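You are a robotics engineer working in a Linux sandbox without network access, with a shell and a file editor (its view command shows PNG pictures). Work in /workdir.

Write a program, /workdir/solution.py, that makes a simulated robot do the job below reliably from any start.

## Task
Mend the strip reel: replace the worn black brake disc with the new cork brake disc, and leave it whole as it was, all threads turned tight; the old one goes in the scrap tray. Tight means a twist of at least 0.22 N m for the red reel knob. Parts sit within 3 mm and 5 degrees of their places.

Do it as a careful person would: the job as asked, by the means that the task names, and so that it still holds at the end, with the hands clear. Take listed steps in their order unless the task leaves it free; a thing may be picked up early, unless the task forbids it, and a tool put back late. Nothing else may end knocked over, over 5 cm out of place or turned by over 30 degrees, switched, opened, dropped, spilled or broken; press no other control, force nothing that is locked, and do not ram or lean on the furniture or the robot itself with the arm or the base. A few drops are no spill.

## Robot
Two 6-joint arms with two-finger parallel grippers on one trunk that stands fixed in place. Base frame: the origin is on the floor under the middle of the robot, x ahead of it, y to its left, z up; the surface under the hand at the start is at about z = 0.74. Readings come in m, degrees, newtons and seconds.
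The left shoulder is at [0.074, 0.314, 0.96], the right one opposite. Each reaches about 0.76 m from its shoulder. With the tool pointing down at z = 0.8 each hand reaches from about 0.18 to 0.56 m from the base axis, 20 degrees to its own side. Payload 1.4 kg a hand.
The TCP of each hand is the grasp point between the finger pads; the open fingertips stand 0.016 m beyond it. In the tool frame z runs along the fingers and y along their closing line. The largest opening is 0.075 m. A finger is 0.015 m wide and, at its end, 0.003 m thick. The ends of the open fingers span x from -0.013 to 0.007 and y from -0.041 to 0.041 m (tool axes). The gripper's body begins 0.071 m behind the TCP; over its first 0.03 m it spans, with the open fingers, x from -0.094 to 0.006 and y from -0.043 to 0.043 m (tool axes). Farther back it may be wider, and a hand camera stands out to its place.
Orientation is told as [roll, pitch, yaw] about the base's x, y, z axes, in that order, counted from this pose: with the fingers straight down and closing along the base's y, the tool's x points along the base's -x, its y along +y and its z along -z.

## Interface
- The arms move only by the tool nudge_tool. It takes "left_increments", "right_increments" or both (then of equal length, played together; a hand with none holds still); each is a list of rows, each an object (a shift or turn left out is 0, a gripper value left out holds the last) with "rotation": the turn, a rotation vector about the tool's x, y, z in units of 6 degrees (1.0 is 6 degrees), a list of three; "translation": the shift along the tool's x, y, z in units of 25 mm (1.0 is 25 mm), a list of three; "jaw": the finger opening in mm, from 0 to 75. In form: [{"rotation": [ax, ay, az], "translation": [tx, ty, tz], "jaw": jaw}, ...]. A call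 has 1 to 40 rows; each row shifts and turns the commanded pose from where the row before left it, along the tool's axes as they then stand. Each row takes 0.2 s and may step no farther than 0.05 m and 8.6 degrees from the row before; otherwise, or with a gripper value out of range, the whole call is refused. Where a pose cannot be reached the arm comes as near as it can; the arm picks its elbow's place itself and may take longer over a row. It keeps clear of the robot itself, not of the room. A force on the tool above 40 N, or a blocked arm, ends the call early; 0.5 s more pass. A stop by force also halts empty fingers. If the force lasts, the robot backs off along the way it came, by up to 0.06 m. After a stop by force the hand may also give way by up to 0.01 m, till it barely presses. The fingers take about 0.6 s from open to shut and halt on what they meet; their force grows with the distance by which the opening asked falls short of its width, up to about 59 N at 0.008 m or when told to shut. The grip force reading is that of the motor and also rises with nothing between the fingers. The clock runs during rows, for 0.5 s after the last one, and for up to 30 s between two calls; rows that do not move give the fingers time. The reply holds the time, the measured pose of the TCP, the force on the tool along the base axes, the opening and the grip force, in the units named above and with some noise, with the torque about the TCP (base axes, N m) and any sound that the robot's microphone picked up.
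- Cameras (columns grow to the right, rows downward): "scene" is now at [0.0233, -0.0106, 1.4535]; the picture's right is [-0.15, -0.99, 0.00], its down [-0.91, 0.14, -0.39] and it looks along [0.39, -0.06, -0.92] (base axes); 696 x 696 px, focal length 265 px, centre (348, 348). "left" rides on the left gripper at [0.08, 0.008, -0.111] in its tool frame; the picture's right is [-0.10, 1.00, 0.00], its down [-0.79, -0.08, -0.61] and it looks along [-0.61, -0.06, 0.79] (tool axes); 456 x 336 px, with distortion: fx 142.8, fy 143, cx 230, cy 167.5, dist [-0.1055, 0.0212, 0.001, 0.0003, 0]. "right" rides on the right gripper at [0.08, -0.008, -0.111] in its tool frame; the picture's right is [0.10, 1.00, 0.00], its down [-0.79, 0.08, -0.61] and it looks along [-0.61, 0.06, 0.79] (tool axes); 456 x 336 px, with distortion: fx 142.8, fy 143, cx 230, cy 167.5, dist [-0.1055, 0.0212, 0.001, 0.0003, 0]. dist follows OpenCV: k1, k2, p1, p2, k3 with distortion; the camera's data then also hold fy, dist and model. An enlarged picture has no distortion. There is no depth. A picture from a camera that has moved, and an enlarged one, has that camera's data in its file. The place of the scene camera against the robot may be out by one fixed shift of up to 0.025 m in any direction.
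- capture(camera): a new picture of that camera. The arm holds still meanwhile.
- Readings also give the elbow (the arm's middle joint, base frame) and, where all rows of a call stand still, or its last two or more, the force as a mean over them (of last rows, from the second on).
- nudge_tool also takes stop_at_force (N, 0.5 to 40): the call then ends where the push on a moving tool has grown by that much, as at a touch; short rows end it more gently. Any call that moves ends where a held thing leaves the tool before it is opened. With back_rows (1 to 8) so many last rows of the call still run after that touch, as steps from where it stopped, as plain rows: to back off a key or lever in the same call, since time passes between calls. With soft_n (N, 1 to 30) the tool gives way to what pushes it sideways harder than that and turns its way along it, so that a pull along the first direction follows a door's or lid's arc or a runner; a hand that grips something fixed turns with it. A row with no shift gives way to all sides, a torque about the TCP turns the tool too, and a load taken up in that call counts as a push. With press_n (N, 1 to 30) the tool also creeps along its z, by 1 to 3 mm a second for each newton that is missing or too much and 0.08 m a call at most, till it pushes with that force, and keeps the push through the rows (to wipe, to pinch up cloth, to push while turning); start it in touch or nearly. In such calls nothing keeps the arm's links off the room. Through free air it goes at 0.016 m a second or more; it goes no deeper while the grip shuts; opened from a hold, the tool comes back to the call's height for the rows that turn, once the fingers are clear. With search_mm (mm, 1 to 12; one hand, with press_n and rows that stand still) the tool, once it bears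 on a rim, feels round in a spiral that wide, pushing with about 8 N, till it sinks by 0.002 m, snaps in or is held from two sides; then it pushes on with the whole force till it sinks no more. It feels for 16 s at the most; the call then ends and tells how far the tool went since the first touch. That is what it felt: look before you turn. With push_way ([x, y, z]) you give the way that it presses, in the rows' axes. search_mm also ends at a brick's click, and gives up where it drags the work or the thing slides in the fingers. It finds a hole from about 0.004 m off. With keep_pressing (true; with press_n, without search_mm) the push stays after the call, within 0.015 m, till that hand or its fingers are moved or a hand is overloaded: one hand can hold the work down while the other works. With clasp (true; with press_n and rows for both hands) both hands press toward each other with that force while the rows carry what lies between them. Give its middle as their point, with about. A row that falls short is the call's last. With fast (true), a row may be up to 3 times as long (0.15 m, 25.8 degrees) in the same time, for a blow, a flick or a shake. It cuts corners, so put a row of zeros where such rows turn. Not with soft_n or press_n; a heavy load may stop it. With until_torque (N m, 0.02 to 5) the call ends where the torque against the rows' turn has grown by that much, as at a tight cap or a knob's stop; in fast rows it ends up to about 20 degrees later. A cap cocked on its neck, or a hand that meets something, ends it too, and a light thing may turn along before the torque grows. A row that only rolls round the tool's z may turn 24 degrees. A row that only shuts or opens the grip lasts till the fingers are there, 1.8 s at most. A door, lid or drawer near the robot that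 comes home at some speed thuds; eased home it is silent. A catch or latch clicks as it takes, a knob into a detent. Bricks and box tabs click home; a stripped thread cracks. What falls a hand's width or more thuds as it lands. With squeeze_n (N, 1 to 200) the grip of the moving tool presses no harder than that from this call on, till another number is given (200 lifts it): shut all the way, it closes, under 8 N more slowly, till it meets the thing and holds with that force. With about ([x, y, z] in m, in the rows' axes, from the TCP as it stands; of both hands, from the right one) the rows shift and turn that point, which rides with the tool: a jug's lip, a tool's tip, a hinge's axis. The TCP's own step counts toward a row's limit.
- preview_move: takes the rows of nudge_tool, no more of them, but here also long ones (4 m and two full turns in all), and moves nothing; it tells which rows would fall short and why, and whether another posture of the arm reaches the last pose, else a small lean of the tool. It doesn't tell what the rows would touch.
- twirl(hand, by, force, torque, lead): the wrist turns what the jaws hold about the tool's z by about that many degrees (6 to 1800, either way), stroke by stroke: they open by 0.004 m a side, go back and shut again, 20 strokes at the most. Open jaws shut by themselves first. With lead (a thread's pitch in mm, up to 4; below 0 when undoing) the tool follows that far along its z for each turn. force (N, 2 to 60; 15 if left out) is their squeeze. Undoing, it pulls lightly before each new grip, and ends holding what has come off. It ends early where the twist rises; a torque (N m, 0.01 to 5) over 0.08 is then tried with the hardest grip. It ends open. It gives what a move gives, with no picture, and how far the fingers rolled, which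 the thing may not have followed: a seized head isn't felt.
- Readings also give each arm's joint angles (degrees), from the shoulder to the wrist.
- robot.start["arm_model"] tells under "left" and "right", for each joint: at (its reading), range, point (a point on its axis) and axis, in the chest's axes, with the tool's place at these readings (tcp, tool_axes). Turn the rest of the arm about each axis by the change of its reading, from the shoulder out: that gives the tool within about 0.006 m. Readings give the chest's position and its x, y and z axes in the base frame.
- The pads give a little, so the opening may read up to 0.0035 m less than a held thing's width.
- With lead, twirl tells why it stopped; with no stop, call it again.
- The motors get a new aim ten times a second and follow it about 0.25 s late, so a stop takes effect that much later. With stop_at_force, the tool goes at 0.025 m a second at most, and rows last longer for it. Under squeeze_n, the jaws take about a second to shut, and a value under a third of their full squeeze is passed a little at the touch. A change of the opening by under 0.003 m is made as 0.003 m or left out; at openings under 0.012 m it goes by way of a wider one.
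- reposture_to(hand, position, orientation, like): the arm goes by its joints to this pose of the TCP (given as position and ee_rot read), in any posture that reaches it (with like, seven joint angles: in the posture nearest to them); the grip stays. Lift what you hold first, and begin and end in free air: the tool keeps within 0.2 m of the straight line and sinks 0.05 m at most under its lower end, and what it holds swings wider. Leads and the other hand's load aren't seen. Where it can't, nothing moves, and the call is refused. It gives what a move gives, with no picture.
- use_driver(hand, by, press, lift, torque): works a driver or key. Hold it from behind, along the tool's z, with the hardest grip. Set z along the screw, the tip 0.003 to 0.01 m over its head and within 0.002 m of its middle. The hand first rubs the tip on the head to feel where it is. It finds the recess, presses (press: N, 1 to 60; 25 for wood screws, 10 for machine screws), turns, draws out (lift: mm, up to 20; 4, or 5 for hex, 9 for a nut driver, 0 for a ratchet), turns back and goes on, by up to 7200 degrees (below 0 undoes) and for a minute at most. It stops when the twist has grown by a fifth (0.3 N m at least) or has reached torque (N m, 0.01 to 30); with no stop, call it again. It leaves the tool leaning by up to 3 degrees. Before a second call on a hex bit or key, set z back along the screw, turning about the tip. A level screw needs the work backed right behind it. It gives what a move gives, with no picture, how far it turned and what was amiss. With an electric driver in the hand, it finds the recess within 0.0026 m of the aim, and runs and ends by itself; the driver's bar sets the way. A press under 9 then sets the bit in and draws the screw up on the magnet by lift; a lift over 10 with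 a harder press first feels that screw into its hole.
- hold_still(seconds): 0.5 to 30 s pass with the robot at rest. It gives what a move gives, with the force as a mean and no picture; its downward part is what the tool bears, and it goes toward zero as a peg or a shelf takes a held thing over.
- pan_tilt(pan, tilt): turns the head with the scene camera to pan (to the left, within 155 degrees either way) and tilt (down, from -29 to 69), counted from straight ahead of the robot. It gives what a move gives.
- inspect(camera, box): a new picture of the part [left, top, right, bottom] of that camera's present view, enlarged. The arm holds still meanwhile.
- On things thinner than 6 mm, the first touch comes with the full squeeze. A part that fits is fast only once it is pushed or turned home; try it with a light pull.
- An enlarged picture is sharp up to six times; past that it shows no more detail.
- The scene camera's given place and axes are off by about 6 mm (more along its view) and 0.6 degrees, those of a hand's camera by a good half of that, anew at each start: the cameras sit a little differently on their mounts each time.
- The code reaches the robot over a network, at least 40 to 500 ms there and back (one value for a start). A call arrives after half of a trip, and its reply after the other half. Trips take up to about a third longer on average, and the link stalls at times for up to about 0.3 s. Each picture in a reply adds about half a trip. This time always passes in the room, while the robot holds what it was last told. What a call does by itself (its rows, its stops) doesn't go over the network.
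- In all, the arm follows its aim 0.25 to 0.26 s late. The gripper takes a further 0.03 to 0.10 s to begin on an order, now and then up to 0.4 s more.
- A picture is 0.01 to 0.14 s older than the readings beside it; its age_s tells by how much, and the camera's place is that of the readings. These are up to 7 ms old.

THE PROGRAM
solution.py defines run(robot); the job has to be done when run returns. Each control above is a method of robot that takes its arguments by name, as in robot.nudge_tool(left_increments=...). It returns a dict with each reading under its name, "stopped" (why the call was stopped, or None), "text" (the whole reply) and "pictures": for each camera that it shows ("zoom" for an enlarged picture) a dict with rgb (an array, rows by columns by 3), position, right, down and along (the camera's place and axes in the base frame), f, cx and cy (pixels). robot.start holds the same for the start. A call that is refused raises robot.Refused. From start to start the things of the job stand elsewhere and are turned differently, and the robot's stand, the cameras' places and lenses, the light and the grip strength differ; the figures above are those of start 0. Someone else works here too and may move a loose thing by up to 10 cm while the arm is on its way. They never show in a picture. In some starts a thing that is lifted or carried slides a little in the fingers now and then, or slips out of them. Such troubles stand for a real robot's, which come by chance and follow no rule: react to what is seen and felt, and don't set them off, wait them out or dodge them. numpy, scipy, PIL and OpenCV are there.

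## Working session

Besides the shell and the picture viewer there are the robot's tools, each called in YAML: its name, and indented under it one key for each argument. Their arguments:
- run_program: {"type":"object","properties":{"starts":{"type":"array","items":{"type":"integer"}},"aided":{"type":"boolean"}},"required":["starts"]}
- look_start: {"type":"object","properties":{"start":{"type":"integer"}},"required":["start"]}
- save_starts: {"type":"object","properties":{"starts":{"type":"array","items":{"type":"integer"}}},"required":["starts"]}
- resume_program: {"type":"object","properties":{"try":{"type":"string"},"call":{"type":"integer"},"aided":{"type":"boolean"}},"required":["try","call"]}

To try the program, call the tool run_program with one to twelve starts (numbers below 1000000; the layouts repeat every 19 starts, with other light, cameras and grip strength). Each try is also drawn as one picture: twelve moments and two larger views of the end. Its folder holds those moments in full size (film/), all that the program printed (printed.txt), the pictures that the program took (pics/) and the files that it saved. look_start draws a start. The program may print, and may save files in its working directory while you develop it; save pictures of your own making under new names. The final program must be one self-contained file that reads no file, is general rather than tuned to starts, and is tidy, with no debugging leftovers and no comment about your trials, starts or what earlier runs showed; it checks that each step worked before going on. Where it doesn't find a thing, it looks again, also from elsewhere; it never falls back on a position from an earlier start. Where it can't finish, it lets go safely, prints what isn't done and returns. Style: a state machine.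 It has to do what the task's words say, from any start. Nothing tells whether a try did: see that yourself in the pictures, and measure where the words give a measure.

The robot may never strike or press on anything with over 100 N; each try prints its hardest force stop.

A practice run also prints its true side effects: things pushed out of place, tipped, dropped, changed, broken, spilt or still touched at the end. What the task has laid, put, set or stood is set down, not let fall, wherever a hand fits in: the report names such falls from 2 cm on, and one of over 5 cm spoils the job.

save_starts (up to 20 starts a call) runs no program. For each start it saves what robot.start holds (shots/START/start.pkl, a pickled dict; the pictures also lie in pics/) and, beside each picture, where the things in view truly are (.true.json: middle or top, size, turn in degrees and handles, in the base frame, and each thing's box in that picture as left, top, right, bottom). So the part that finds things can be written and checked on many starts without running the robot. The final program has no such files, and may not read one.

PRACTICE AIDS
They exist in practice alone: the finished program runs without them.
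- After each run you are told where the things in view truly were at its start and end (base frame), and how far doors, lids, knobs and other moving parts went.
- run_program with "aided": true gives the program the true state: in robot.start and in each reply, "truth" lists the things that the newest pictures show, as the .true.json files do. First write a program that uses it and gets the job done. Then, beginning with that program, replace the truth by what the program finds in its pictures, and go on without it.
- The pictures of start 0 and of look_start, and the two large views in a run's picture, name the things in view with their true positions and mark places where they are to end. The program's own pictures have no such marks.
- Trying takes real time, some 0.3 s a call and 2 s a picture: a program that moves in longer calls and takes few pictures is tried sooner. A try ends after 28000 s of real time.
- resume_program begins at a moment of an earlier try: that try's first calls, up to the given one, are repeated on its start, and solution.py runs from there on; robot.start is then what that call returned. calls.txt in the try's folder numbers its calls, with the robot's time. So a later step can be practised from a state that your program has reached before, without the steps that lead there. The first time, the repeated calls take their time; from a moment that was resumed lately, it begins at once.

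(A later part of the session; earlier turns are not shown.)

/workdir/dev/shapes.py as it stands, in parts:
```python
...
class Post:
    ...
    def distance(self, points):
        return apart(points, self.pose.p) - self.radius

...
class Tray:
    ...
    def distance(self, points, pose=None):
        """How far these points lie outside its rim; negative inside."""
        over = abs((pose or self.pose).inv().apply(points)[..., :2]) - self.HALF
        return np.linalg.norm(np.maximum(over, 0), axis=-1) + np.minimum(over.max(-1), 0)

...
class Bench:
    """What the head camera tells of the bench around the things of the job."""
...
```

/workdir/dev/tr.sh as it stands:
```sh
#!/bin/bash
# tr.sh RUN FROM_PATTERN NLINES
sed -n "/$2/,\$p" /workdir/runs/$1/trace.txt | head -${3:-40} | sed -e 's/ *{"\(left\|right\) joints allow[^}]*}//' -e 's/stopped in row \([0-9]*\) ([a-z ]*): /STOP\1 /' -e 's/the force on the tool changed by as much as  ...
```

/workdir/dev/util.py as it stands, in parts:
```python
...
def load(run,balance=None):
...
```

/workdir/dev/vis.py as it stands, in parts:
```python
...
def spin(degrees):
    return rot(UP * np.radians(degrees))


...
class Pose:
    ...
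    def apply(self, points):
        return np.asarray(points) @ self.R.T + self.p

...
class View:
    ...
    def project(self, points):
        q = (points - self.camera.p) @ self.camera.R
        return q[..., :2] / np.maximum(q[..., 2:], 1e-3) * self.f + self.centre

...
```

```bash
cd /workdir/dev; cat vis.py; cat rec.py; cat build.py; cat x6.py x5.py
```

```text
from contextlib import suppress
from functools import partial
from itertools import islice, product

import cv2
import numpy as np
from scipy.ndimage import gaussian_filter1d
from scipy.spatial.transform import Rotation

MM = 1e-3
UP = np.array([0.0, 0.0, 1.0])
DOWN = np.diag([-1.0, 1.0, -1.0])


def unit(v):
    return v / np.linalg.norm(v, axis=-1, keepdims=True)


def rot(vector):
    return Rotation.from_rotvec(vector).as_matrix()


def spin(degrees):
    return rot(UP * np.radians(degrees))


def swing(a, b):
    """The smallest rotation that takes direction a to direction b."""
    axis = np.cross(a, b)
    sine = np.linalg.norm(axis)
    return np.eye(3) if sine < 1e-9 else rot(axis / sine * np.arctan2(sine, a @ b))


def angle(a, b):
    return np.degrees(np.arctan2(np.linalg.norm(np.cross(a, b)), a @ b))


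def ring(centre, radius, count=16):
    a = np.linspace(0, 2 * np.pi, count, endpoint=False)
    return centre + radius * np.c_[np.cos(a), np.sin(a), 0 * a]


class Pose:
    def __init__(self, p, R=None):
        self.p = np.array(p, float)
        self.R = np.eye(3) if R is None else np.array(R, float)

    def __matmul__(self, other):
        return Pose(self.p + self.R @ other.p, self.R @ other.R)

    def inv(self):
        return Pose(-self.R.T @ self.p, self.R.T)

    def apply(self, points):
        return np.asarray(points) @ self.R.T + self.p

    def shifted(self, by):
        return Pose(self.p + by, self.R)

    @property
    def axis(self):
        return self.R[:, 2]


class View:
    """An undistorted picture with its camera."""

    def __init__(self, picture, gains=1.0):
        self.rgb = (picture["rgb"] * gains).astype(np.float32)
        axes = np.array([picture["right"], picture["down"], picture["along"]]).T
        self.camera = Pose(picture["position"], Rotation.from_matrix(axes).as_matrix())
        self.f = picture["f"]
        self.centre = np.array([picture["cx"], picture["cy"]]) - 0.5
        self.free = np.ones(self.rgb.shape[:2], np.uint8)
        self.maps = {}

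    def project(self, points):
        q = (points - self.camera.p) @ self.camera.R
        return q[..., :2] / np.maximum(q[..., 2:], 1e-3) * self.f + self.centre

    def rays(self, uv):
        q = (np.asarray(uv, float) - self.centre) / self.f
        return np.concatenate([q, np.ones_like(q[..., :1])], -1) @ self.camera.R.T

    def on_plane(self, uv, z):
        rays = self.rays(uv)
        return self.camera.p + rays * (z - self.camera.p[2]) / rays[..., 2:]

    def scale(self, point):
        """Pixels to a metre at this point."""
        return self.f / max((point - self.camera.p) @ self.camera.axis, 0.02)

    def shows(self, uv, margin=3):
        h, w = self.free.shape
        ij = np.rint(uv).astype(int)
        inside = (ij >= margin).all(-1) & (ij[..., 0] < w - margin) & (ij[..., 1] < h - margin)
        return inside & (self.free[np.clip(ij[..., 1], 0, h - 1), np.clip(ij[..., 0], 0, w - 1)] > 0)

    def map(self, name):
        """A colour measure that is high on one kind of surface, whatever the light."""
        if name not in self.maps:
            r, g, b = cv2.split(cv2.GaussianBlur(self.rgb, (0, 0), 0.7))
            total = r + g + b + 25
            self.maps[name] = {
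                "warm": lambda: 4.0 * (r - g) / total,
                "yellow": lambda: 3.0 * (np.minimum(r, g) - b) / total,
                "dark": lambda: -np.log(np.maximum(r, g) + 12),
                "black": lambda: -0.6 * np.log(np.maximum(r, g) + 12) - 2.5 * (abs(r - g) + np.maximum(g - b, 0)) / total,
                "light": lambda: np.log(r + 12),
            }[name]()
        return self.maps[name]

    def cover(self, points):
        """Mask what lies behind these points."""
        hull = cv2.convexHull(np.rint(self.project(points)).clip(-1e4, 1e4).astype(np.int32))
        cv2.fillConvexPoly(self.free, hull, 0)

    def from_above(self, centre, span, z, cell):
        """The points of a level square, their colours, and which of them are in sight."""
        steps = np.arange(-span, span + cell / 2, cell)
        grid = np.stack(np.meshgrid(centre[0] + steps, centre[1] + steps, [z], indexing="ij"), -1)[:, :, 0]
        uv = self.project(grid)
        blur = max(0.7, 0.4 * cell * self.scale(np.r_[centre[:2], z]))
        return grid, sample(cv2.GaussianBlur(self.rgb, (0, 0), blur), uv), self.shows(uv, 1)


def white_balance(rgb):
    """Gains that give the bench in this picture its usual colour."""
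    r, g, b = cv2.split(cv2.GaussianBlur(rgb, (0, 0), 2).astype(float))
    bench = (g > 1.5 * r) & (b > 0.75 * g) & (b < 1.3 * g) & (g > 45)
    if bench.mean() < 0.01:
        return np.ones(3)
    return np.array([0.5 / np.median(r[bench] / g[bench]), 1.0, 1 / np.median(b[bench] / g[bench])])


def painted(rgb, paint):
    """Which of these colours are of that kind."""
    red, blue = (rgb[..., 0] + 2) / (rgb[..., 1] + 4), (rgb[..., 2] + 4) / (rgb[..., 1] + 4)
    low, high, palest, bluest = {"bench": (0.25, 0.68, 0.8, 1.22), "floor": (0.0, 0.8, 1.22, 9.0),
                                 "red": (1.9, 99.0, 0.6, 9.0), "yellow": (0.95, 1.6, 0.0, 0.62),
                                 "tan": (1.08, 1.9, 0.3, 0.82), "brass": (0.98, 1.9, 0.0, 0.85),
                                 "grey": (0.76, 1.9, 0.8, 1.4)}[paint]
    return (red > low) & (red < high) & (blue > palest) & (blue < bluest)


def sample(image, uv):
    uv = uv.astype(np.float32)
    flat = uv.reshape(uv.shape[0], -1, 2)
    out = cv2.remap(image, flat[..., 0], flat[..., 1], cv2.INTER_LINEAR, borderMode=cv2.BORDER_REPLICATE)
    return out.reshape(uv.shape[:-1] + image.shape[2:])


class Shape:
    """The edges of an upright part, in mm, with the origin in the middle of its foot; rough is how far they stray."""

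    def __init__(self, rough=0.0):
        self.edges, self.solids, self.rough = [], [], rough

    def rim(self, colour, r, z, half=0, hole=False):
        """A circle: all of it, the half towards the camera (1) or the other half (-1)."""
        def points(eye):
            out = ring(0, 1, int(np.clip(3 * r, 40, 160)))
            out = out[half * (out @ eye - r) >= 0]
            return out * r + UP * z, np.cross(UP, out), -out if hole else out
        self.edges.append((colour, points))
        return self

    def end(self, colour, r, z):
        """The part of a cylinder's outline that its end at this distance from its middle makes."""
        def points(eye):
            out = ring(0, 1, 40)
            out = out[(out @ eye > r) != (eye[2] / z > 1)]
            return out * r + UP * z, np.cross(UP, out), out + UP * np.sign(z)
        self.edges.append((colour, points))
        return self

    def laid(self, r):
        """This cylinder, given round its middle, as it lies on its side along x."""
        lying = Pose(UP * r, rot([0, np.pi / 2, 0]))

        def points(eye, make):
            where, along, out = make(lying.inv().apply(eye))
            return lying.apply(where), along @ lying.R.T, out @ lying.R.T
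        self.edges = [(colour, partial(points, make=make)) for colour, make in self.edges]
        return self

    def wall(self, colour, r, z0, z1):
        def points(eye):
            far = np.hypot(*eye[:2])
            a = np.arctan2(eye[1], eye[0]) + np.array([-1, 1]) * np.arccos(min(r / far, 1))
            z = np.arange(z0 + 1, z1 - 0.9, 2.0) if far > 1.3 * r else np.zeros(0)
            out = np.repeat(np.c_[np.cos(a), np.sin(a), 0 * a], len(z), 0)
            return out * r + np.outer(np.tile(z, 2), UP), 0 * out + UP, out
        self.edges.append((colour, points))
        return self

    def bar(self, colour, a, b, out, thickness=0.0):
        """A straight edge: its foot where its side faces the camera, else its top."""
        a, b = np.array(a, float), np.array(b, float)
        count = max(2, int(np.linalg.norm(b - a) / 3))
        p = a + np.outer((np.arange(count) + 0.5) / count, b - a)
        self.edges.append((colour, lambda eye: (p + UP * thickness * ((eye - a) @ out < 0), 0 * p + unit(b - a), 0 * p + out)))
        return self

    def solid(self, r, z0, z1):
        self.solids.append((r, z0, z1))
        return self

    def drum(self, colour, r, z0, z1):
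        """The outline of a cylinder."""
        return self.rim(colour, r, z1, -1).rim(colour, r, z0, 1).wall(colour, r, z0, z1).solid(r, z0, z1)

    def hides(self, points, eye):
        hidden = np.zeros(len(points), bool)
        ray = eye - points
        nearest = -(points[:, :2] * ray[:, :2]).sum(1) / (ray[:, :2] ** 2).sum(1)
        for r, z0, z1 in self.solids:
            t0, t1 = (np.maximum((z - points[:, 2]) / ray[:, 2], 0) for z in (z0, z1))
            across = points[:, :2] + np.clip(nearest, t0, t1)[:, None] * ray[:, :2]
            hidden |= (t1 > 0.004) & (np.linalg.norm(across, axis=1) < r - 0.3)
        return hidden

    def outline(self, view, pose):
        """The edge points in sight, with their normals in the picture and their colour measures."""
        eye = pose.inv().apply(view.camera.p) / MM
        found = [make(eye) for _, make in self.edges]
        points, along, out = (np.concatenate(x) for x in zip(*found))
        edge = np.repeat(np.arange(len(found)), [len(x[0]) for x in found])
        uv, ahead, aside = (view.project(pose.apply(p * MM)) for p in (points, points + 0.1 * along, points + 0.1 * out))
        normal = unit((ahead - uv)[:, ::-1] * [1, -1] + 1e-12)
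        normal *= np.sign((normal * (aside - uv)).sum(1))[:, None]
        keep = view.shows(uv) & ~self.hides(points, eye)
        return points[keep] * MM, uv[keep], normal[keep], edge[keep]


def find_edges(view, shape, uv, normal, edge, reach):
    """How far along each normal the expected change of colour lies, and how strong it is."""
    t = np.arange(-np.ceil(reach) - 3, np.ceil(reach) + 3.1, 0.5)
    side = normal[:, ::-1] * [1, -1]
    grid = (uv[:, None, None] + t[:, None, None] * normal[:, None, None]
            + np.array([-1.2, 0, 1.2])[:, None] * side[:, None, None])
    colours = np.array([c for c, _ in shape.edges])[edge]
    profile = np.zeros(grid.shape[:2], np.float32)
    for colour in set(colours):
        profile[colours == colour] = sample(view.map(colour), grid[colours == colour]).mean(2)
    fall = -8 * gaussian_filter1d(profile, 1.6, axis=1, order=1)
    best = np.argmax(np.minimum(fall, 0.6 + 0.1 * fall) * np.exp(-0.5 * (t / reach) ** 2) * (abs(t) <= reach), 1)
    rows = np.arange(len(uv))
    strength = fall[rows, best]
    rgb = sample(view.rgb, grid).mean(2)
    change = np.linalg.norm(gaussian_filter1d(rgb, 1.6, axis=1, order=1), axis=2)
    peak = np.argmax(change * (abs(t - t[best][:, None]) <= 1.6), 1).clip(1, len(t) - 2)
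    a, b, c = (change[rows, peak + k] for k in (-1, 0, 1))
    strength[(b < a) | (b < c)] = 0
    return t[peak] + 0.25 * (a - c) / np.minimum(a - 2 * b + c, -1e-6), strength


def nudged(pose, x):
    return Pose(pose.p + x[:3] * MM, rot(np.radians(x[3:])) @ pose.R)


def refine(view, shape, pose, loose=(30, 30, 30, 5, 5, 0), prior=None, reaches=(3, 2, 1.2, 0.8, 0.6)):
    """Fit a shape to the picture's edges; loose tells how far (mm, degrees) it may be from the prior."""
    prior = prior or pose
    stiff = 1 / np.maximum(loose, 1e-3)
    x = np.r_[(pose.p - prior.p) / MM, np.degrees(Rotation.from_matrix(pose.R @ prior.R.T).as_rotvec())]
    share = 0.0
    rough = shape.rough * MM * view.scale(pose.p)
    for reach in reaches:
        pose = nudged(prior, x)
        points, uv, normal, edge = shape.outline(view, pose)
        if len(points) < 12:
            return pose, 0.0
        reach = max(2.0, 2 * rough, reach * MM * view.scale(pose.p))
        offset, strength = find_edges(view, shape, uv, normal, edge, reach)
        seen = (normal * uv).sum(1) + offset
        trust = np.clip((strength - 0.06) / 0.15, 0, 1)

        def misses(y):
            return (normal * view.project(nudged(prior, y).apply(points))).sum(1) - seen

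        for width in (0.6, 0.35, 0.22, 0.22):
            miss = misses(x)
            slope = np.stack([(misses(x + 0.01 * e) - miss) / 0.01 for e in np.eye(6)], 1)
            weight = trust / (1 + (miss / max(0.5, 1.5 * rough, width * reach)) ** 2) ** 2
            x = x - np.linalg.solve(slope.T @ (slope * weight[:, None]) + np.diag(stiff ** 2),
                                    slope.T @ (weight * miss) + stiff ** 2 * x)
        share = np.mean((abs(misses(x)) < max(1.3, rough)) & (trust > 0.3))
    return nudged(prior, x), share


def search(view, shape, pose, span, depth, turns=(0,)):
    """The place within span (across) and depth (up or down) at which the shape's outline shows best."""
    pixels = view.scale(pose.p)
    step = max(span / 22, 1.5 / pixels)
    blur = max(1.0, 0.6 * step * pixels)
    across = np.arange(-span, span + step / 2, step)
    sight = unit(view.camera.p - pose.p)
    shifts = np.stack(np.meshgrid(across, across, [0.0]), -1).reshape(-1, 3)
    slopes = {}
    for colour in {c for c, _ in shape.edges}:
        image = cv2.GaussianBlur(view.map(colour), (0, 0), blur)
        slopes[colour] = np.dstack([cv2.Sobel(image, -1, 1, 0), cv2.Sobel(image, -1, 0, 1)]) * (blur * 2.5 / 8)
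    best = (-1.0, pose)
    for turn in turns:
        for lift in np.linspace(-depth, depth, 2 * int(depth / 0.004) + 1):
            start = Pose(pose.p + sight * lift / sight[2], pose.R @ spin(turn))
            points, _, normal, edge = shape.outline(Unbounded(view), start)
            pick = np.linspace(0, len(points) - 1, min(len(points), 110)).astype(int)
            uv = view.project(start.apply(points[pick]) + shifts[:, None])
            colours = np.array([c for c, _ in shape.edges])[edge[pick]]
            match = np.zeros(uv.shape[:2])
            for colour in set(colours):
                own = colours == colour
                slope = sample(slopes[colour], uv[:, own])
                size = np.linalg.norm(slope, axis=2) + 1e-6
                facing = np.maximum(-(slope * normal[pick][own]).sum(2) / size, 0)
                match[:, own] = facing ** 6 * size / (size + 0.25)
            shown = view.shows(uv)
            score = (match * shown).sum(1) / np.maximum(shown.sum(1), 0.6 * len(pick))
            if score.max() > best[0]:
                best = (score.max(), start.shifted(shifts[score.argmax()]))
    return best[1]


class Unbounded:
    """A view's camera without the picture's borders."""

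    def __init__(self, view):
        self.camera, self.project = view.camera, view.project

    def shows(self, uv):
        return np.ones(uv.shape[:-1], bool)
#---
import pickle as _pk, time as _time
np.set_printoptions(precision=1,suppress=True,linewidth=200)
_LOG=[]; _VIEWS=[]; _OUT=[]; _SNAP={}; _TRUE={}
def note(*a): _OUT.append(' '.join(str(x) for x in a))
def extra(r):
    return ' | '.join(l for l in r['text'].split('\n') if not l.startswith(('left_','right_','chest','head','clock','left joints','right joints')))
_call=Link.__call__
def _rec(self,control,**a):
    r=_call(self,control,**a); _LOG.append((control,a,{k:v for k,v in r.items() if k!='pictures'}))
    for t in r.get('truth',[]):
        if 'centre' in t: _TRUE[t['name']]=(len(_LOG),t)
    if control=='nudge_tool':
        s='left' if 'left_increments' in a else 'right'; rows=a[s+'_increments']
        h=[h for h in _JOB[0].hands if h.side==s][0]
        odd={k:v for k,v in r.items() if not k.startswith(('left_','right_','chest','head','clock','text','pictures','stopped','truth','left joints','right joints'))}
        note('   #%d t%.0f %s n%d'%(len(_LOG),r['clock'],s[0],len(rows)),{k:v for k,v in a.items() if 'incr' not in k} or '','p',h.pose.p/MM,'yaw %.1f'%heading(h.pose.R),'F',r[s+'_contact_force'],'Tz',r[s+'_wrist_torque'][2],'w %.1f'%h.width,r[s+'_grip_force'],(r['stopped'] or '')[:150],odd or '')
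    return r
Link.__call__=_rec
_zoom=Link.zoom
def _z(self,camera,uv):
    v=_zoom(self,camera,uv); v.name=camera; v.n=len(_LOG); v.fits=[]; _VIEWS.append(v); return v
Link.zoom=_z
def _tr(name):
    n,t=_TRUE.get(name,(0,None))
    return None if n!=len(_LOG) else (np.array(t['centre'])-[0,0,t['size'][2]/2],t['yaw'],t['tilt'])
_fit=Part.fit
def _f(self,view,guess,span,*a,**k):
    p=_fit(self,view,guess,span,*a,**k); t=_tr(self.name)
    view.fits.append((self.name,None if p is None else (p.p,p.R),(guess.p,guess.R)))
    note('   fit v%d'%(len(_VIEWS)-1),self.name.split()[-1],'NONE' if p is None else '%s d %s tilt %s yaw %.0f'%(p.p/MM,(p.p-guess.p)/MM,np.degrees(p.axis[:2]),heading(p.R)),'true %s %s %s'%(t[0]/MM,t[1],t[2]) if t else '')
    return p
Part.fit=_f
_fr=Part.fit_resting
def _f2(self,view,guesses,span,*a,**k):
    guesses=list(guesses); p=_fr(self,view,guesses,span,*a,**k); guess=guesses[0]; t=_tr(self.name)
    if True:
        view.fits.append((self.name,None if p is None else (p.p,p.R),(guess.p,guess.R)))
        note('   fit v%d'%(len(_VIEWS)-1),self.name.split()[-1],'NONE' if p is None else '%s d %s tilt %s yaw %.0f'%(p.p/MM,(p.p-guess.p)/MM,np.degrees(p.axis[:2]),heading(p.R)),'TURNED %d'%self.turned*bool(self.turned),'true %s %s %s'%(t[0]/MM,t[1],t[2]) if t else '')
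    return p
Part.fit_resting=_f2
_ss=Job.sight_spindle
def _s(self,*a,**k):
    p=_ss(self,*a,**k); note('   spindle v%d'%(len(_VIEWS)-1),None if p is None else (p-self.spindle)/MM); return p
Job.sight_spindle=_s
_ff=Hand.find_fingertips
def _g(self):
    ok=_ff(self); note('   tips',self.side,ok,(self.mount.p-self.given_mount.p)/MM); return ok
Hand.find_fingertips=_g
STATES='survey line_up unscrew take_off pick_up park scrap put_on start_thread screw_down tighten check seek recover give_up stand_up seek_tray'.split()
def _snap(job):
    idx=lambda p: None if p is None else job.parts.index(p)
    P=lambda p: None if p is None else (p.p,p.R)
    return dict(hands=[dict(aim=P(h.aim),mount=P(h.mount),given_mount=P(h.given_mount),grip=P(h.grip),error=h.error,ready=h.ready,held=idx(h.held),sightings=[(P(a),b,P(c),d,e) for a,b,c,d,e in h.sightings]) for h in job.hands],
        parts=[(P(p.pose),p.place) for p in job.parts],more=[(p.yaw,p.turned) for p in job.parts],tray=P(job.tray.pose),stack=[idx(p) for p in job.stack],part=idx(job.part),spots={idx(k):v for k,v in job.spots.items()},
        worker=job.worker and job.worker.side,plain={k:v for k,v in job.__dict__.items() if isinstance(v,(bool,int,float,np.ndarray))})
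def _restore(job,d,start,bench):
    P=lambda p: None if p is None else Pose(*p); part=lambda i: None if i is None else job.parts[i]
    for h,e in zip(job.hands,d['hands']):
        h.aim,h.mount,h.given_mount,h.grip=(P(e[k]) for k in('aim','mount','given_mount','grip')); h.error=e['error']; h.ready=e['ready']; h.held=part(e['held']); h.sightings=[(P(a),b,P(c),d_,e_) for a,b,c,d_,e_ in e['sightings']]
    for p,(a,b) in zip(job.parts,d['parts']): p.pose,p.place=P(a),b
    for p,(a,b) in zip(job.parts,d.get('more',[])): p.yaw,p.turned=a,(90 if b is True else int(b))
    job.tray.pose=P(d['tray']); job.stack=[part(i) for i in d['stack']]; job.part=part(d['part']); job.spots={part(k):v for k,v in d['spots'].items()}
    job.worker=[h for h in job.hands if h.side==d['worker']][0]; job.__dict__.update(d['plain'])
    job.bench=Bench.__new__(Bench); job.bench.__dict__.update(bench)
def _wrap(name):
    f=getattr(Job,name)
    def g(self):
        if name not in('survey','line_up'): _SNAP[len(_LOG)]=(name,_snap(self))
        note('== %s %s call %d t%.0f'%(name,self.part.name.split()[-1] if self.part else '',len(_LOG),self.link.readings['clock']))
        try: return f(self)
        except Trouble as e: note('!! %s'%e); raise
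    g.__name__=name; setattr(Job,name,g)
for _n in STATES:
    if hasattr(Job,_n): _wrap(_n)
_JOB=[]; RESUME=globals().get('RESUME')
def _save(start):
    out=[]
    for v in _VIEWS:
        out.append(dict(name=v.name,n=v.n,jpg=cv2.imencode('.jpg',v.rgb.clip(0,255).astype(np.uint8),[cv2.IMWRITE_JPEG_QUALITY,97,cv2.IMWRITE_JPEG_SAMPLING_FACTOR,cv2.IMWRITE_JPEG_SAMPLING_FACTOR_444])[1],cam=(v.camera.p,v.camera.R),f=v.f,centre=v.centre,free=np.packbits(v.free),
                        tool=(v.tool.p,v.tool.R) if hasattr(v,'tool') else None,read=(v.read.p,v.read.R) if hasattr(v,'read') else None,fits=v.fits))
    _pk.dump((_LOG,out),open('log.pkl','wb')); open('trace.txt','w').write('\n'.join(_OUT)+'\n')
    b=_JOB[0].bench
    _pk.dump((_SNAP,start,b and b.__dict__),open('snap.pkl','wb'))
def run(robot):
    if RESUME:
        import base64,zlib
        (name,d),start,bench=_pk.loads(zlib.decompress(base64.b64decode(RESUME)))
        now=robot.start
        class Shim:
            Refused=robot.Refused
            def __getattr__(s,k): return getattr(robot,k)
        shim=Shim(); shim.start=start; job=Job(shim); job.link.readings.update(now); _restore(job,d,start,bench)
        first=getattr(job,name); job.survey=first
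    else:
        job=Job(robot); start=dict(robot.start)
    _JOB.append(job)
    if 'experiment' in globals(): job.run=lambda: experiment(job)
    try: job.run()
    finally:
        _save(start); print('calls',len(_LOG),'t %.0f'%job.link.readings['clock'],'cpu %.0f'%_time.process_time())
import sys,pickle,zlib,base64
# build.py [final] [resume=RUN:CALL] [extra.py] : joins the files into solution.py
args=sys.argv[1:]; out=[]
def text(f):
    s=open('/workdir/dev/'+f).read()
    return (s.split('#---\n',1)[1] if '#---\n' in s else s).rstrip('\n')+'\n'
out=[text(f) for f in('vis.py','core.py','shapes.py','job.py')]
for a in args:
    if a.startswith('resume='):
        run,call=a[7:].split(':'); S,start,bench=pickle.load(open(f'/workdir/runs/{run}/snap.pkl','rb'))
        out.append('RESUME=%r\n'%base64.b64encode(zlib.compress(pickle.dumps((S[int(call)],start,bench)))).decode())
out+=[text(a) for a in args if a.endswith('.py')]
if 'final' not in args: out.append(text('rec.py'))
open('/workdir/solution.py','w').write('\n'.join(out))
def experiment(job):
    state=job.survey; stop=globals().get('STOP',1)
    while state:
        name=state.__name__
        try: state=state()
        except (Trouble,ValueError) as e: print(name,str(e)[:100]); state=job.recover
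        if name in('park','put_on','scrap','start_thread') and not any(h.held for h in job.hands) and not [p for p in job.parts if p.place in('lost','hidden','astray')]: print('RESCUED'); break
DROP=0.45
def experiment(job):
    rng=np.random.default_rng(int(abs(job.link.readings['left_contact_force'][0]*1e3+job.link.readings['right_contact_force'][1]*1e4+job.link.robot.start['pictures']['scene']['rgb'].astype(int).sum())))
    move=Hand.move; done=set(); count=[0]
    def mv(self,*goals,step=0.025,turn=7.0,**o):
        part=self.held
        if part and step==0.045 and not RESUME:
            poses=self.path(goals,step,turn); d=[apart(self.corrected(p).p,job.spindle) for p in poses]
            out=d[0]<0.03 and d[-1]>0.1; inn=d[-1]<0.02 and d[0]>0.1
            if (out or inn) and (part,out) not in done and len(poses)<38:
                done.add((part,out))
                if rng.random()<DROP*(0.6 if out and part in(job.knob,job.spring) else 1):
                    r=rng.uniform(0.003,0.06+part.radius)
                    k=next((i for i,x in enumerate(d) if (x>r if out else x<r)),len(d)-1)+1
                    poses=(poses+poses[-1:]*3)[:k+2]; rows=self.rows(poses); rows[k]['jaw']=WIDE
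                    self.nudge(rows); self.aim=self.reading(); job.troubles=0
                    rep=job.link('capture',camera='scene'); rep2=job.link('capture',camera=self.side)
                    t=[t for t in rep2.get('truth',[])+rep.get('truth',[]) if t['name']==part.name and 'centre' in t]
                    txt='DROP %s %s r=%.0f'%(part.name.split()[-1],'out' if out else 'in',r*1e3)
                    if t: t=t[0]; c=np.array(t['centre']); txt+=' -> d %.0f z %.0f tilt %s'%(apart(c,job.spindle)*1e3,c[2]*1e3,t['tilt'])
                    note(txt); print(txt)
                    self.nudge([{'jaw':0.0},{}])
                    return 'dropped'
        return move(self,*goals,step=step,turn=turn,**o)
    Hand.move=mv
    import builtins; seen=set(); pr=builtins.print
    def quiet(*a):
        s=' '.join(map(str,a))
        if s not in seen and not s.endswith('dropped'): pr(s[:110])
        seen.add(s)
    globals()['print']=quiet
    Job.run(job)
```

```bash
cd /workdir; ls runs | tail -5; ls shots | head -30; python3 - <<'E'
import json,glob
for s in sorted(glob.glob('/workdir/shots/*/'),key=lambda x:int(x.split('/')[-2]))[:19]:
    f=glob.glob(s+'**/*scene*.true.json',recursive=True)
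    if not f: continue
    t=json.load(open(f[0]))
    t=t if isinstance(t,list) else t.get('things',t)
    print(s.split('/')[-2],[(x['name'],x.get('centre') or x.get('top'),x.get('size'),x.get('yaw')) for x in t if not any(k in x['name'] for k in('disc','reel','spring','keeper','tray','spindle'))])
E
```

```text
025_start6
025_start7
025_start8
025_start9
026_start3
0
1
10
11
12
13
14
15
16
17
18
2
3
4
5
6
7
8
9
0 []
1 []
2 []
3 []
4 []
5 []
6 []
7 [('yellow plug', [0.335, -0.442, 0.747], [0.015, 0.015, 0.05], 1.0), ('white plug', [0.251, -0.442, 0.747], [0.015, 0.015, 0.07], 1.0)]
8 [('yellow plug', [0.285, -0.492, 0.747], [0.015, 0.015, 0.05], 1.0)]
9 []
10 []
11 []
12 []
13 []
14 []
15 []
16 []
17 []
18 [('yellow plug', [0.335, -0.442, 0.747], [0.015, 0.015, 0.05], 1.0), ('white plug', [0.251, -0.442, 0.747], [0.015, 0.015, 0.07], 1.0)]
```

```bash
cd /workdir/dev; ./tr.sh 026_start3 'leant|blocked|==|!!' 60 260
```

```text
(no output)
```

```bash
cd /workdir/dev; cat tr.sh; ls ../runs/026_start3 ../runs/026_start3/film; grep -nE 'leant|blocked|^==|!!' ../runs/026_start3/trace.txt | cut -c1-420
```

```text
#!/bin/bash
# tr.sh RUN FROM_PATTERN NLINES
sed -n "/$2/,\$p" /workdir/runs/$1/trace.txt | head -${3:-40} | sed -e 's/ *{"\(left\|right\) joints allow[^}]*}//' -e 's/stopped in row \([0-9]*\) ([a-z ]*): /STOP\1 /' -e 's/the force on the tool changed by as much as was asked.*/force/' -e "s/{'stop_at_force': \([0-9]*\)}/sf\1/" -e 's/  */ /g' | cut -c1-${4:-170}
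../runs/026_start3:
calls.txt
film
film.png
log.pkl
pics
printed.txt
snap.pkl
solution.py
trace.txt

../runs/026_start3/film:
00_0s.png
01_25s.png
02_48s.png
03_68s.png
04_95s.png
05_129s.png
06_154s.png
07_193s.png
08_237s.png
09_283s.png
10_356s.png
11_402s.png
1:== seek keeper call 0 t338
4:== pick_up keeper call 3 t340
7:   #6 t350 l n4  p [448.9 173.9 842.4] yaw 39.0 F [0.0, 0.6, -0.6] Tz 0.02 w 64.9 0.1 stopped in row 4 (left hand): the arm was blocked; the commanded pose is now the measured one {'the left forearm leant on something, up to 20 N': '', 'stops so far': 1}
8:!! the left hand was stopped on its way: stopped in row 4 (left hand): the arm was blocked; the commanded pose is now the measured one
9:== recover keeper call 6 t350
10:== pick_up keeper call 6 t350
13:   #9 t354 l n4  p [453.1 173.7 833.7] yaw 38.9 F [1.5, -0.4, 3.0] Tz -0.01 w 64.9 0.1  {'the left forearm leant on something, up to 12 N': '', 'stops so far': 1}
15:   #11 t356 l n3  p [446.5 169.5 824.3] yaw 38.0 F [-2.6, 0.1, 4.0] Tz 0.01 w 64.9 0.1  {'the left forearm leant on something, up to 22 N': '', 'stops so far': 1}
16:   #12 t357 l n2  p [445.  168.2 820.4] yaw 38.0 F [-3.0, 0.0, 6.2] Tz -0.01 w 64.9 0.1  {'the left forearm leant on something, up to 26 N': '', 'stops so far': 1}
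17:   #13 t358 l n2  p [444.9 168.3 818.8] yaw 38.2 F [-2.2, 0.7, 3.9] Tz 0.0 w 64.9 0.1  {'the left forearm leant on something, up to 25 N': '', 'stops so far': 1}
18:   #14 t359 l n7 {'stop_at_force': 6} p [443.4 167.1 815. ] yaw 38.2 F [-0.1, 0.0, -0.1] Tz 0.0 w 64.9 0.0 stopped in row 3 (left hand): the arm was blocked; the commanded pose is now the measured one {'the left forearm leant on something, up to 30 N': '', 'stops so far': 2}
19:!! the fingers met something on their way down
20:== recover keeper call 14 t359
21:== pick_up keeper call 14 t359
38:== park keeper call 30 t387
```

View /workdir/start0/pics/000_scene.png

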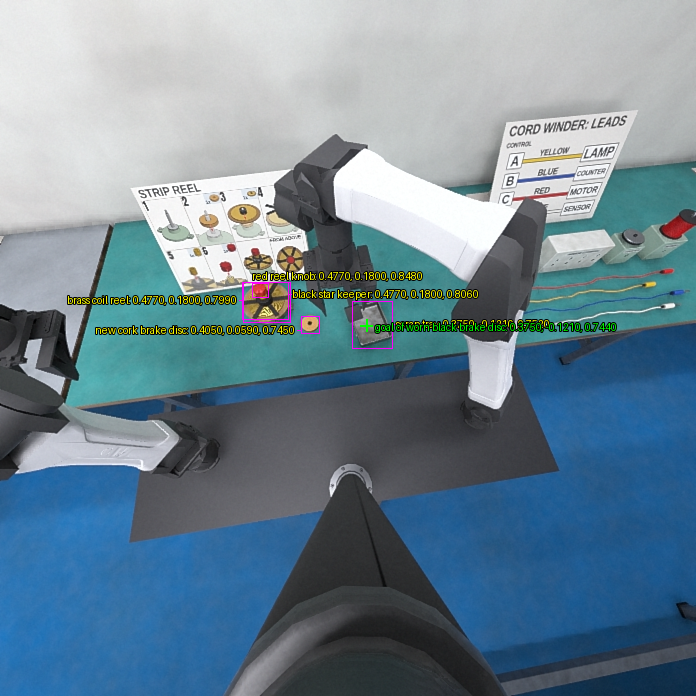

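```bash
cd /workdir/dev; cat util.py | head -60; cat vw.py; python3 - <<'E'
import pickle,numpy as np
S,start,b=pickle.load(open('/workdir/runs/025_start3/snap.pkl','rb'))
m=start['arm_model']['left']
T=np.array(m['tool_axes']); tcp=np.array(m['tcp'])
for p,a in zip(m['point'],m['axis']): print(np.round((np.array(p)-tcp)@T.T*1e3),np.round(np.array(a)@T.T,2))
E
```

```text
import pickle,glob,sys,numpy as np,cv2
np.set_printoptions(precision=2,suppress=True,linewidth=200)
def draw(view,items,k=1,tag=''):
    im=cv2.resize(np.clip(view.rgb,0,255).astype(np.uint8)[...,::-1],None,fx=k,fy=k,interpolation=cv2.INTER_CUBIC).copy()
    for j,(shape,pose) in enumerate(items):
        _,uv,_,_=shape.outline(view,pose)
        for u in uv: cv2.circle(im,tuple(np.rint(((u+.5)*k-.5)*16).astype(int)),10,[(255,0,255),(255,255,0),(0,255,0),(255,255,255)][j%4],-1,cv2.LINE_AA,4)
    cv2.putText(im,tag,(3,14),0,0.45,(0,255,255),1)
    return im
def tile(ims,cols,path,w=None):
    w=w or ims[0].shape[1]
    ims=[cv2.resize(i,(w,int(i.shape[0]*w/i.shape[1])),interpolation=cv2.INTER_AREA) if i.shape[1]!=w else i for i in ims]
    rows=[]
    for k in range(0,len(ims),cols):
        r=ims[k:k+cols]; H=max(i.shape[0] for i in r)
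        r=np.hstack([np.pad(i,((0,H-i.shape[0]),(0,0),(0,0))) for i in r]); rows.append(np.pad(r,((0,0),(0,cols*w-r.shape[1]),(0,0))))
    cv2.imwrite(path,np.vstack(rows))
def load(run,balance=None):
    balance=int(run[:3])<=10 if balance is None else balance
    import vis
    log,vs=pickle.load(open(f'/workdir/runs/{run}/log.pkl','rb')); out=[]
    for d in vs:
        v=vis.View.__new__(vis.View); v.rgb=cv2.imdecode(d['jpg'],1).astype(np.float32); v.camera=vis.Pose(*d['cam']); v.f=d['f']; v.centre=d['centre']
        h,w=v.rgb.shape[:2]; v.free=np.unpackbits(d['free'])[:h*w].reshape(h,w); v.maps={}; v.name=d['name']; v.n=d['n']; v.fits=d['fits']
        if d['tool']: v.tool=vis.Pose(*d['tool']); v.read=vis.Pose(*d['read'])
        out.append(v)
    if balance:
        for name in {v.name for v in out}:
            g=vis.white_balance(cv2.imread(f'/workdir/runs/{run}/pics/000_{name}.png')[...,::-1].copy()).astype(np.float32)
            for v in out:
                if v.name==name: v.rgb=v.rgb*g
    return log,out
# vw.py RUN:i,j,k ... : montage of views with their fits
from util import *
import job as J, sys
class R:
    start=pickle.load(open('/workdir/shots/0/start.pkl','rb')); Refused=Exception
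JOB=J.Job(R); PARTS={p.name:p for p in JOB.parts}
if __name__=='__main__':
    ims=[]
    for a in sys.argv[1:]:
        run,idx=a.split(':'); log,V=load(run)
        for i in idx.split(','):
            v=V[int(i)]; items=[(PARTS[n].shapes[0],J.Pose(*p)) for n,p,g in v.fits if p is not None]
            im=draw(v,items,1,'%s v%s'%(run,i)); k=420/max(im.shape[:2]); im=cv2.resize(im,None,fx=k,fy=k,interpolation=cv2.INTER_AREA if k<1 else cv2.INTER_CUBIC)
            ims.append(np.pad(im,((0,0),(0,420-im.shape[1]),(0,0))))
    tile(ims,min(4,len(ims)),'../v/a.png')
[ 201. -160.   89.] [ 0.   -0.01  1.  ]
[ 184. -149.   49.] [0.54 0.84 0.01]
[ 184. -149.   49.] [0. 0. 0.]
[ 167. -136. -215.] [0.54 0.84 0.01]
[ -44.    0. -240.] [0.54 0.84 0.01]
[ -77.   21. -166.] [-0.84  0.54  0.  ]
[ -44.   -0. -131.] [-0.  0. -1.]
```

```bash
cd /workdir/dev; python3 vw.py 025_start3:0
```

```text
(no output)
```

View /workdir/runs/026_start3/film/10_356s.png

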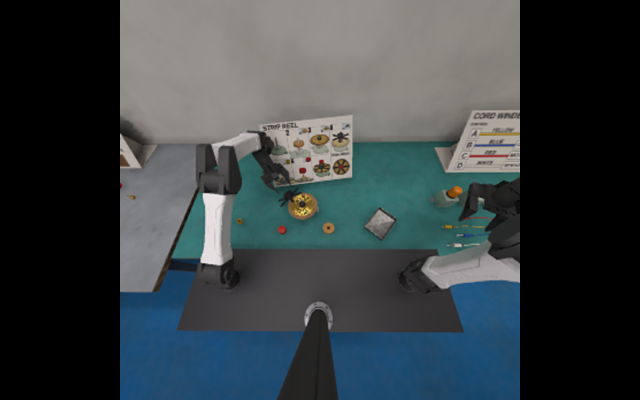

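```bash
cd /workdir/dev; python3 - <<'E'
from util import *
log,V=load('025_start3'); v=V[0]
im=np.clip(v.rgb,0,255).astype(np.uint8)[...,::-1]; print(im.shape); cv2.imwrite('../v/a.png',im)
E
```

```text
(696, 696, 3)
```

View /workdir/v/a.png

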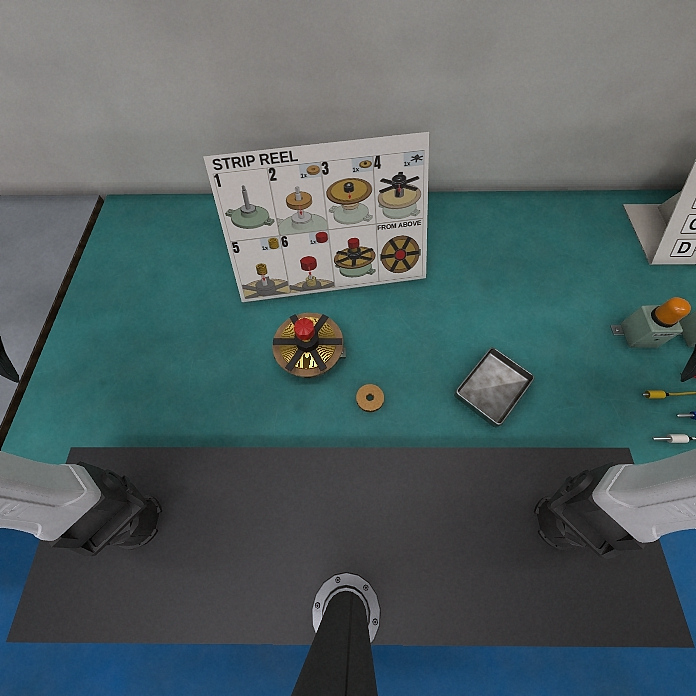

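```bash
cd /workdir/dev; python3 - <<'E'
from util import *
from scipy.optimize import least_squares
import job as J
log,V=load('025_start3'); v=V[0]
uv=np.array([(243,302),(426,277),(204,156),(429,131)],float)
def model(x):
    p=np.r_[x[:2],0.74]; R=J.spin(x[2]); w,h,l=x[3:]
    up=R@[np.sin(l),0,np.cos(l)]*h; side=R[:,1]*w/2
    return np.array([p+side,p-side,p+side+up,p-side+up])
r=least_squares(lambda x:(v.project(model(x))-uv).ravel(),[.55,.05,0,.4,.26,.3]); print(r.x,np.degrees(r.x[5]),r.fun); print(model(r.x)*1e3)
# signed distance of the spindle to the tall map on each layout
for run in sorted(glob.glob('../runs/024_start*')+glob.glob('../runs/015_start*')):
    S,start,b=pickle.load(open(run+'/snap.pkl','rb')); d=list(S.values())[0][1]; B=J.Bench.__new__(J.Bench); B.__dict__.update(b)
    sp=d['plain']['spindle']; print(run[-7:],int(run.split('start')[1])%19,sp[:2]*1e3,'tall %.0f'%(B.distance('tall',sp)*1e3),'tray %.0f'%(B.distance('tall',d['tray'][0])*1e3),'cork %.0f'%(B.distance('tall',d['parts'][0][0][0])*1e3),d['worker'])
E
```

```text
[0.52 0.03 9.54 0.42 0.3  0.52] 30.025377504156832 [-0.35  0.44 -0.31 -0.35  0.32 -0.14  0.22  0.06]
[[ 485.6   233.22  740.  ]
 [ 554.48 -176.46  740.  ]
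 [ 632.71  257.95  998.12]
 [ 701.59 -151.73  998.12]]
start57 0 [478.62 179.88] tall 108 tray 267 cork 175 left
start58 1 [422.22 130.98] tall 105 tray 205 cork 160 left
start59 2 [379.7  174.57] tall 136 tray 245 cork 280 left
start60 3 [378.38  78.97] tall 141 tray 283 cork 253 left
start61 4 [428.07  88.64] tall 182 tray 255 cork 292 left
start62 5 [425.61 -97.23] tall 214 tray 198 cork 358 right
start63 6 [423.12 123.8 ] tall 170 tray 305 cork 270 left
start64 7 [424.4  230.23] tall 146 tray 289 cork 245 left
start65 8 [376.02 189.98] tall 151 tray 226 cork 127 left
start66 9 [380.72 135.79] tall 134 tray 207 cork 239 left
start67 10 [479.19 184.53] tall 191 tray 230 cork 240 left
start68 11 [483.31 181.75] tall 205 tray 345 cork 275 left
start69 12 [378.11 180.23] tall 134 tray 233 cork 70 left
start70 13 [428.98  81.45] tall 198 tray 165 cork 350 left
start71 14 [482.13  80.55] tall 184 tray 313 cork 402 left
start72 15 [479.69 231.42] tall 210 tray 296 cork 230 left
start73 16 [472.07 178.57] tall 135 tray 155 cork 297 left
start74 17 [379.51  83.04] tall 159 tray 107 cork 326 left
start75 18 [429.98 231.87] tall 150 tray 275 cork 264 left
start76 0 [483.24 183.23] tall 104 tray 270 cork 170 left
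```

```bash
cd /workdir/dev; python3 - <<'E'
from util import *
import job as J
from scipy.spatial.transform import Rotation
log,V=load('026_start3')
R=J.spin(9.54); l=np.radians(30); up=R@[np.sin(l),0,np.cos(l)]; n=R@[-np.cos(l),0,np.sin(l)]; o=np.array([.52,.0284,.74])
for c,a,r in log[2:20]:
    if c!='nudge_tool': continue
    P=J.Pose(r['left_position'],Rotation.from_euler('xyz',r['left_ee_rot'],degrees=True).as_matrix()@J.DOWN)
    out=[]
    for q in((-44,0,-240),(-44,0,-166),(80,0,-111)):
        w=P.apply(np.array(q)*1e-3)-o; out.append(np.array([w@n,w@R[:,1],w@up])*1e3)
    print(P.p*1e3,P.axis,*[x.round() for x in out],[k for k in r if 'leant' in k])
E
```

```text
[452.8 173.  890.5] [-0.26 -0.3  -0.92] [119. 235. 339.] [105. 216. 269.] [204. 145. 210.] []
[452.3 172.4 845. ] [-0.25 -0.31 -0.92] [ 98. 237. 299.] [ 84. 217. 229.] [182. 145. 170.] ['the left forearm leant on something, up to 20 N']
[451.3 173.2 889.7] [-0.26 -0.31 -0.91] [120. 239. 336.] [106. 219. 267.] [205. 146. 209.] []
[456.5 172.2 836.3] [-0.23 -0.32 -0.92] [ 96. 238. 292.] [ 79. 218. 223.] [177. 145. 162.] ['the left forearm leant on something, up to 12 N']
[450.  168.  826.8] [-0.26 -0.3  -0.92] [ 90. 231. 282.] [ 76. 212. 212.] [175. 141. 153.] ['the left forearm leant on something, up to 22 N']
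[448.5 166.7 822.8] [-0.27 -0.3  -0.91] [ 88. 229. 278.] [ 74. 211. 208.] [174. 140. 149.] ['the left forearm leant on something, up to 26 N']
[448.4 166.8 821.2] [-0.27 -0.3  -0.91] [ 86. 228. 277.] [ 73. 210. 207.] [173. 139. 148.] ['the left forearm leant on something, up to 25 N']
[446.9 165.6 817.4] [-0.28 -0.3  -0.91] [ 85. 227. 273.] [ 72. 208. 203.] [172. 138. 145.] ['the left forearm leant on something, up to 30 N']
[349.7 206.2 889. ] [-0.25 -0.22 -0.94] [283. 217. 287.] [266. 205. 216.] [157. 273. 172.] []
[451.2 176.5 831.3] [-0.3  -0.27 -0.92] [157. 182. 289.] [145. 166. 217.] [ 37. 229. 164.] []
[446.4 175.7 823.6] [-0.29 -0.28 -0.91] [158. 187. 279.] [146. 169. 208.] [ 38. 232. 154.] []
[446.7 174.3 824.2] [-0.28 -0.29 -0.91] [160. 186. 279.] [147. 168. 208.] [ 40. 231. 154.] []
```

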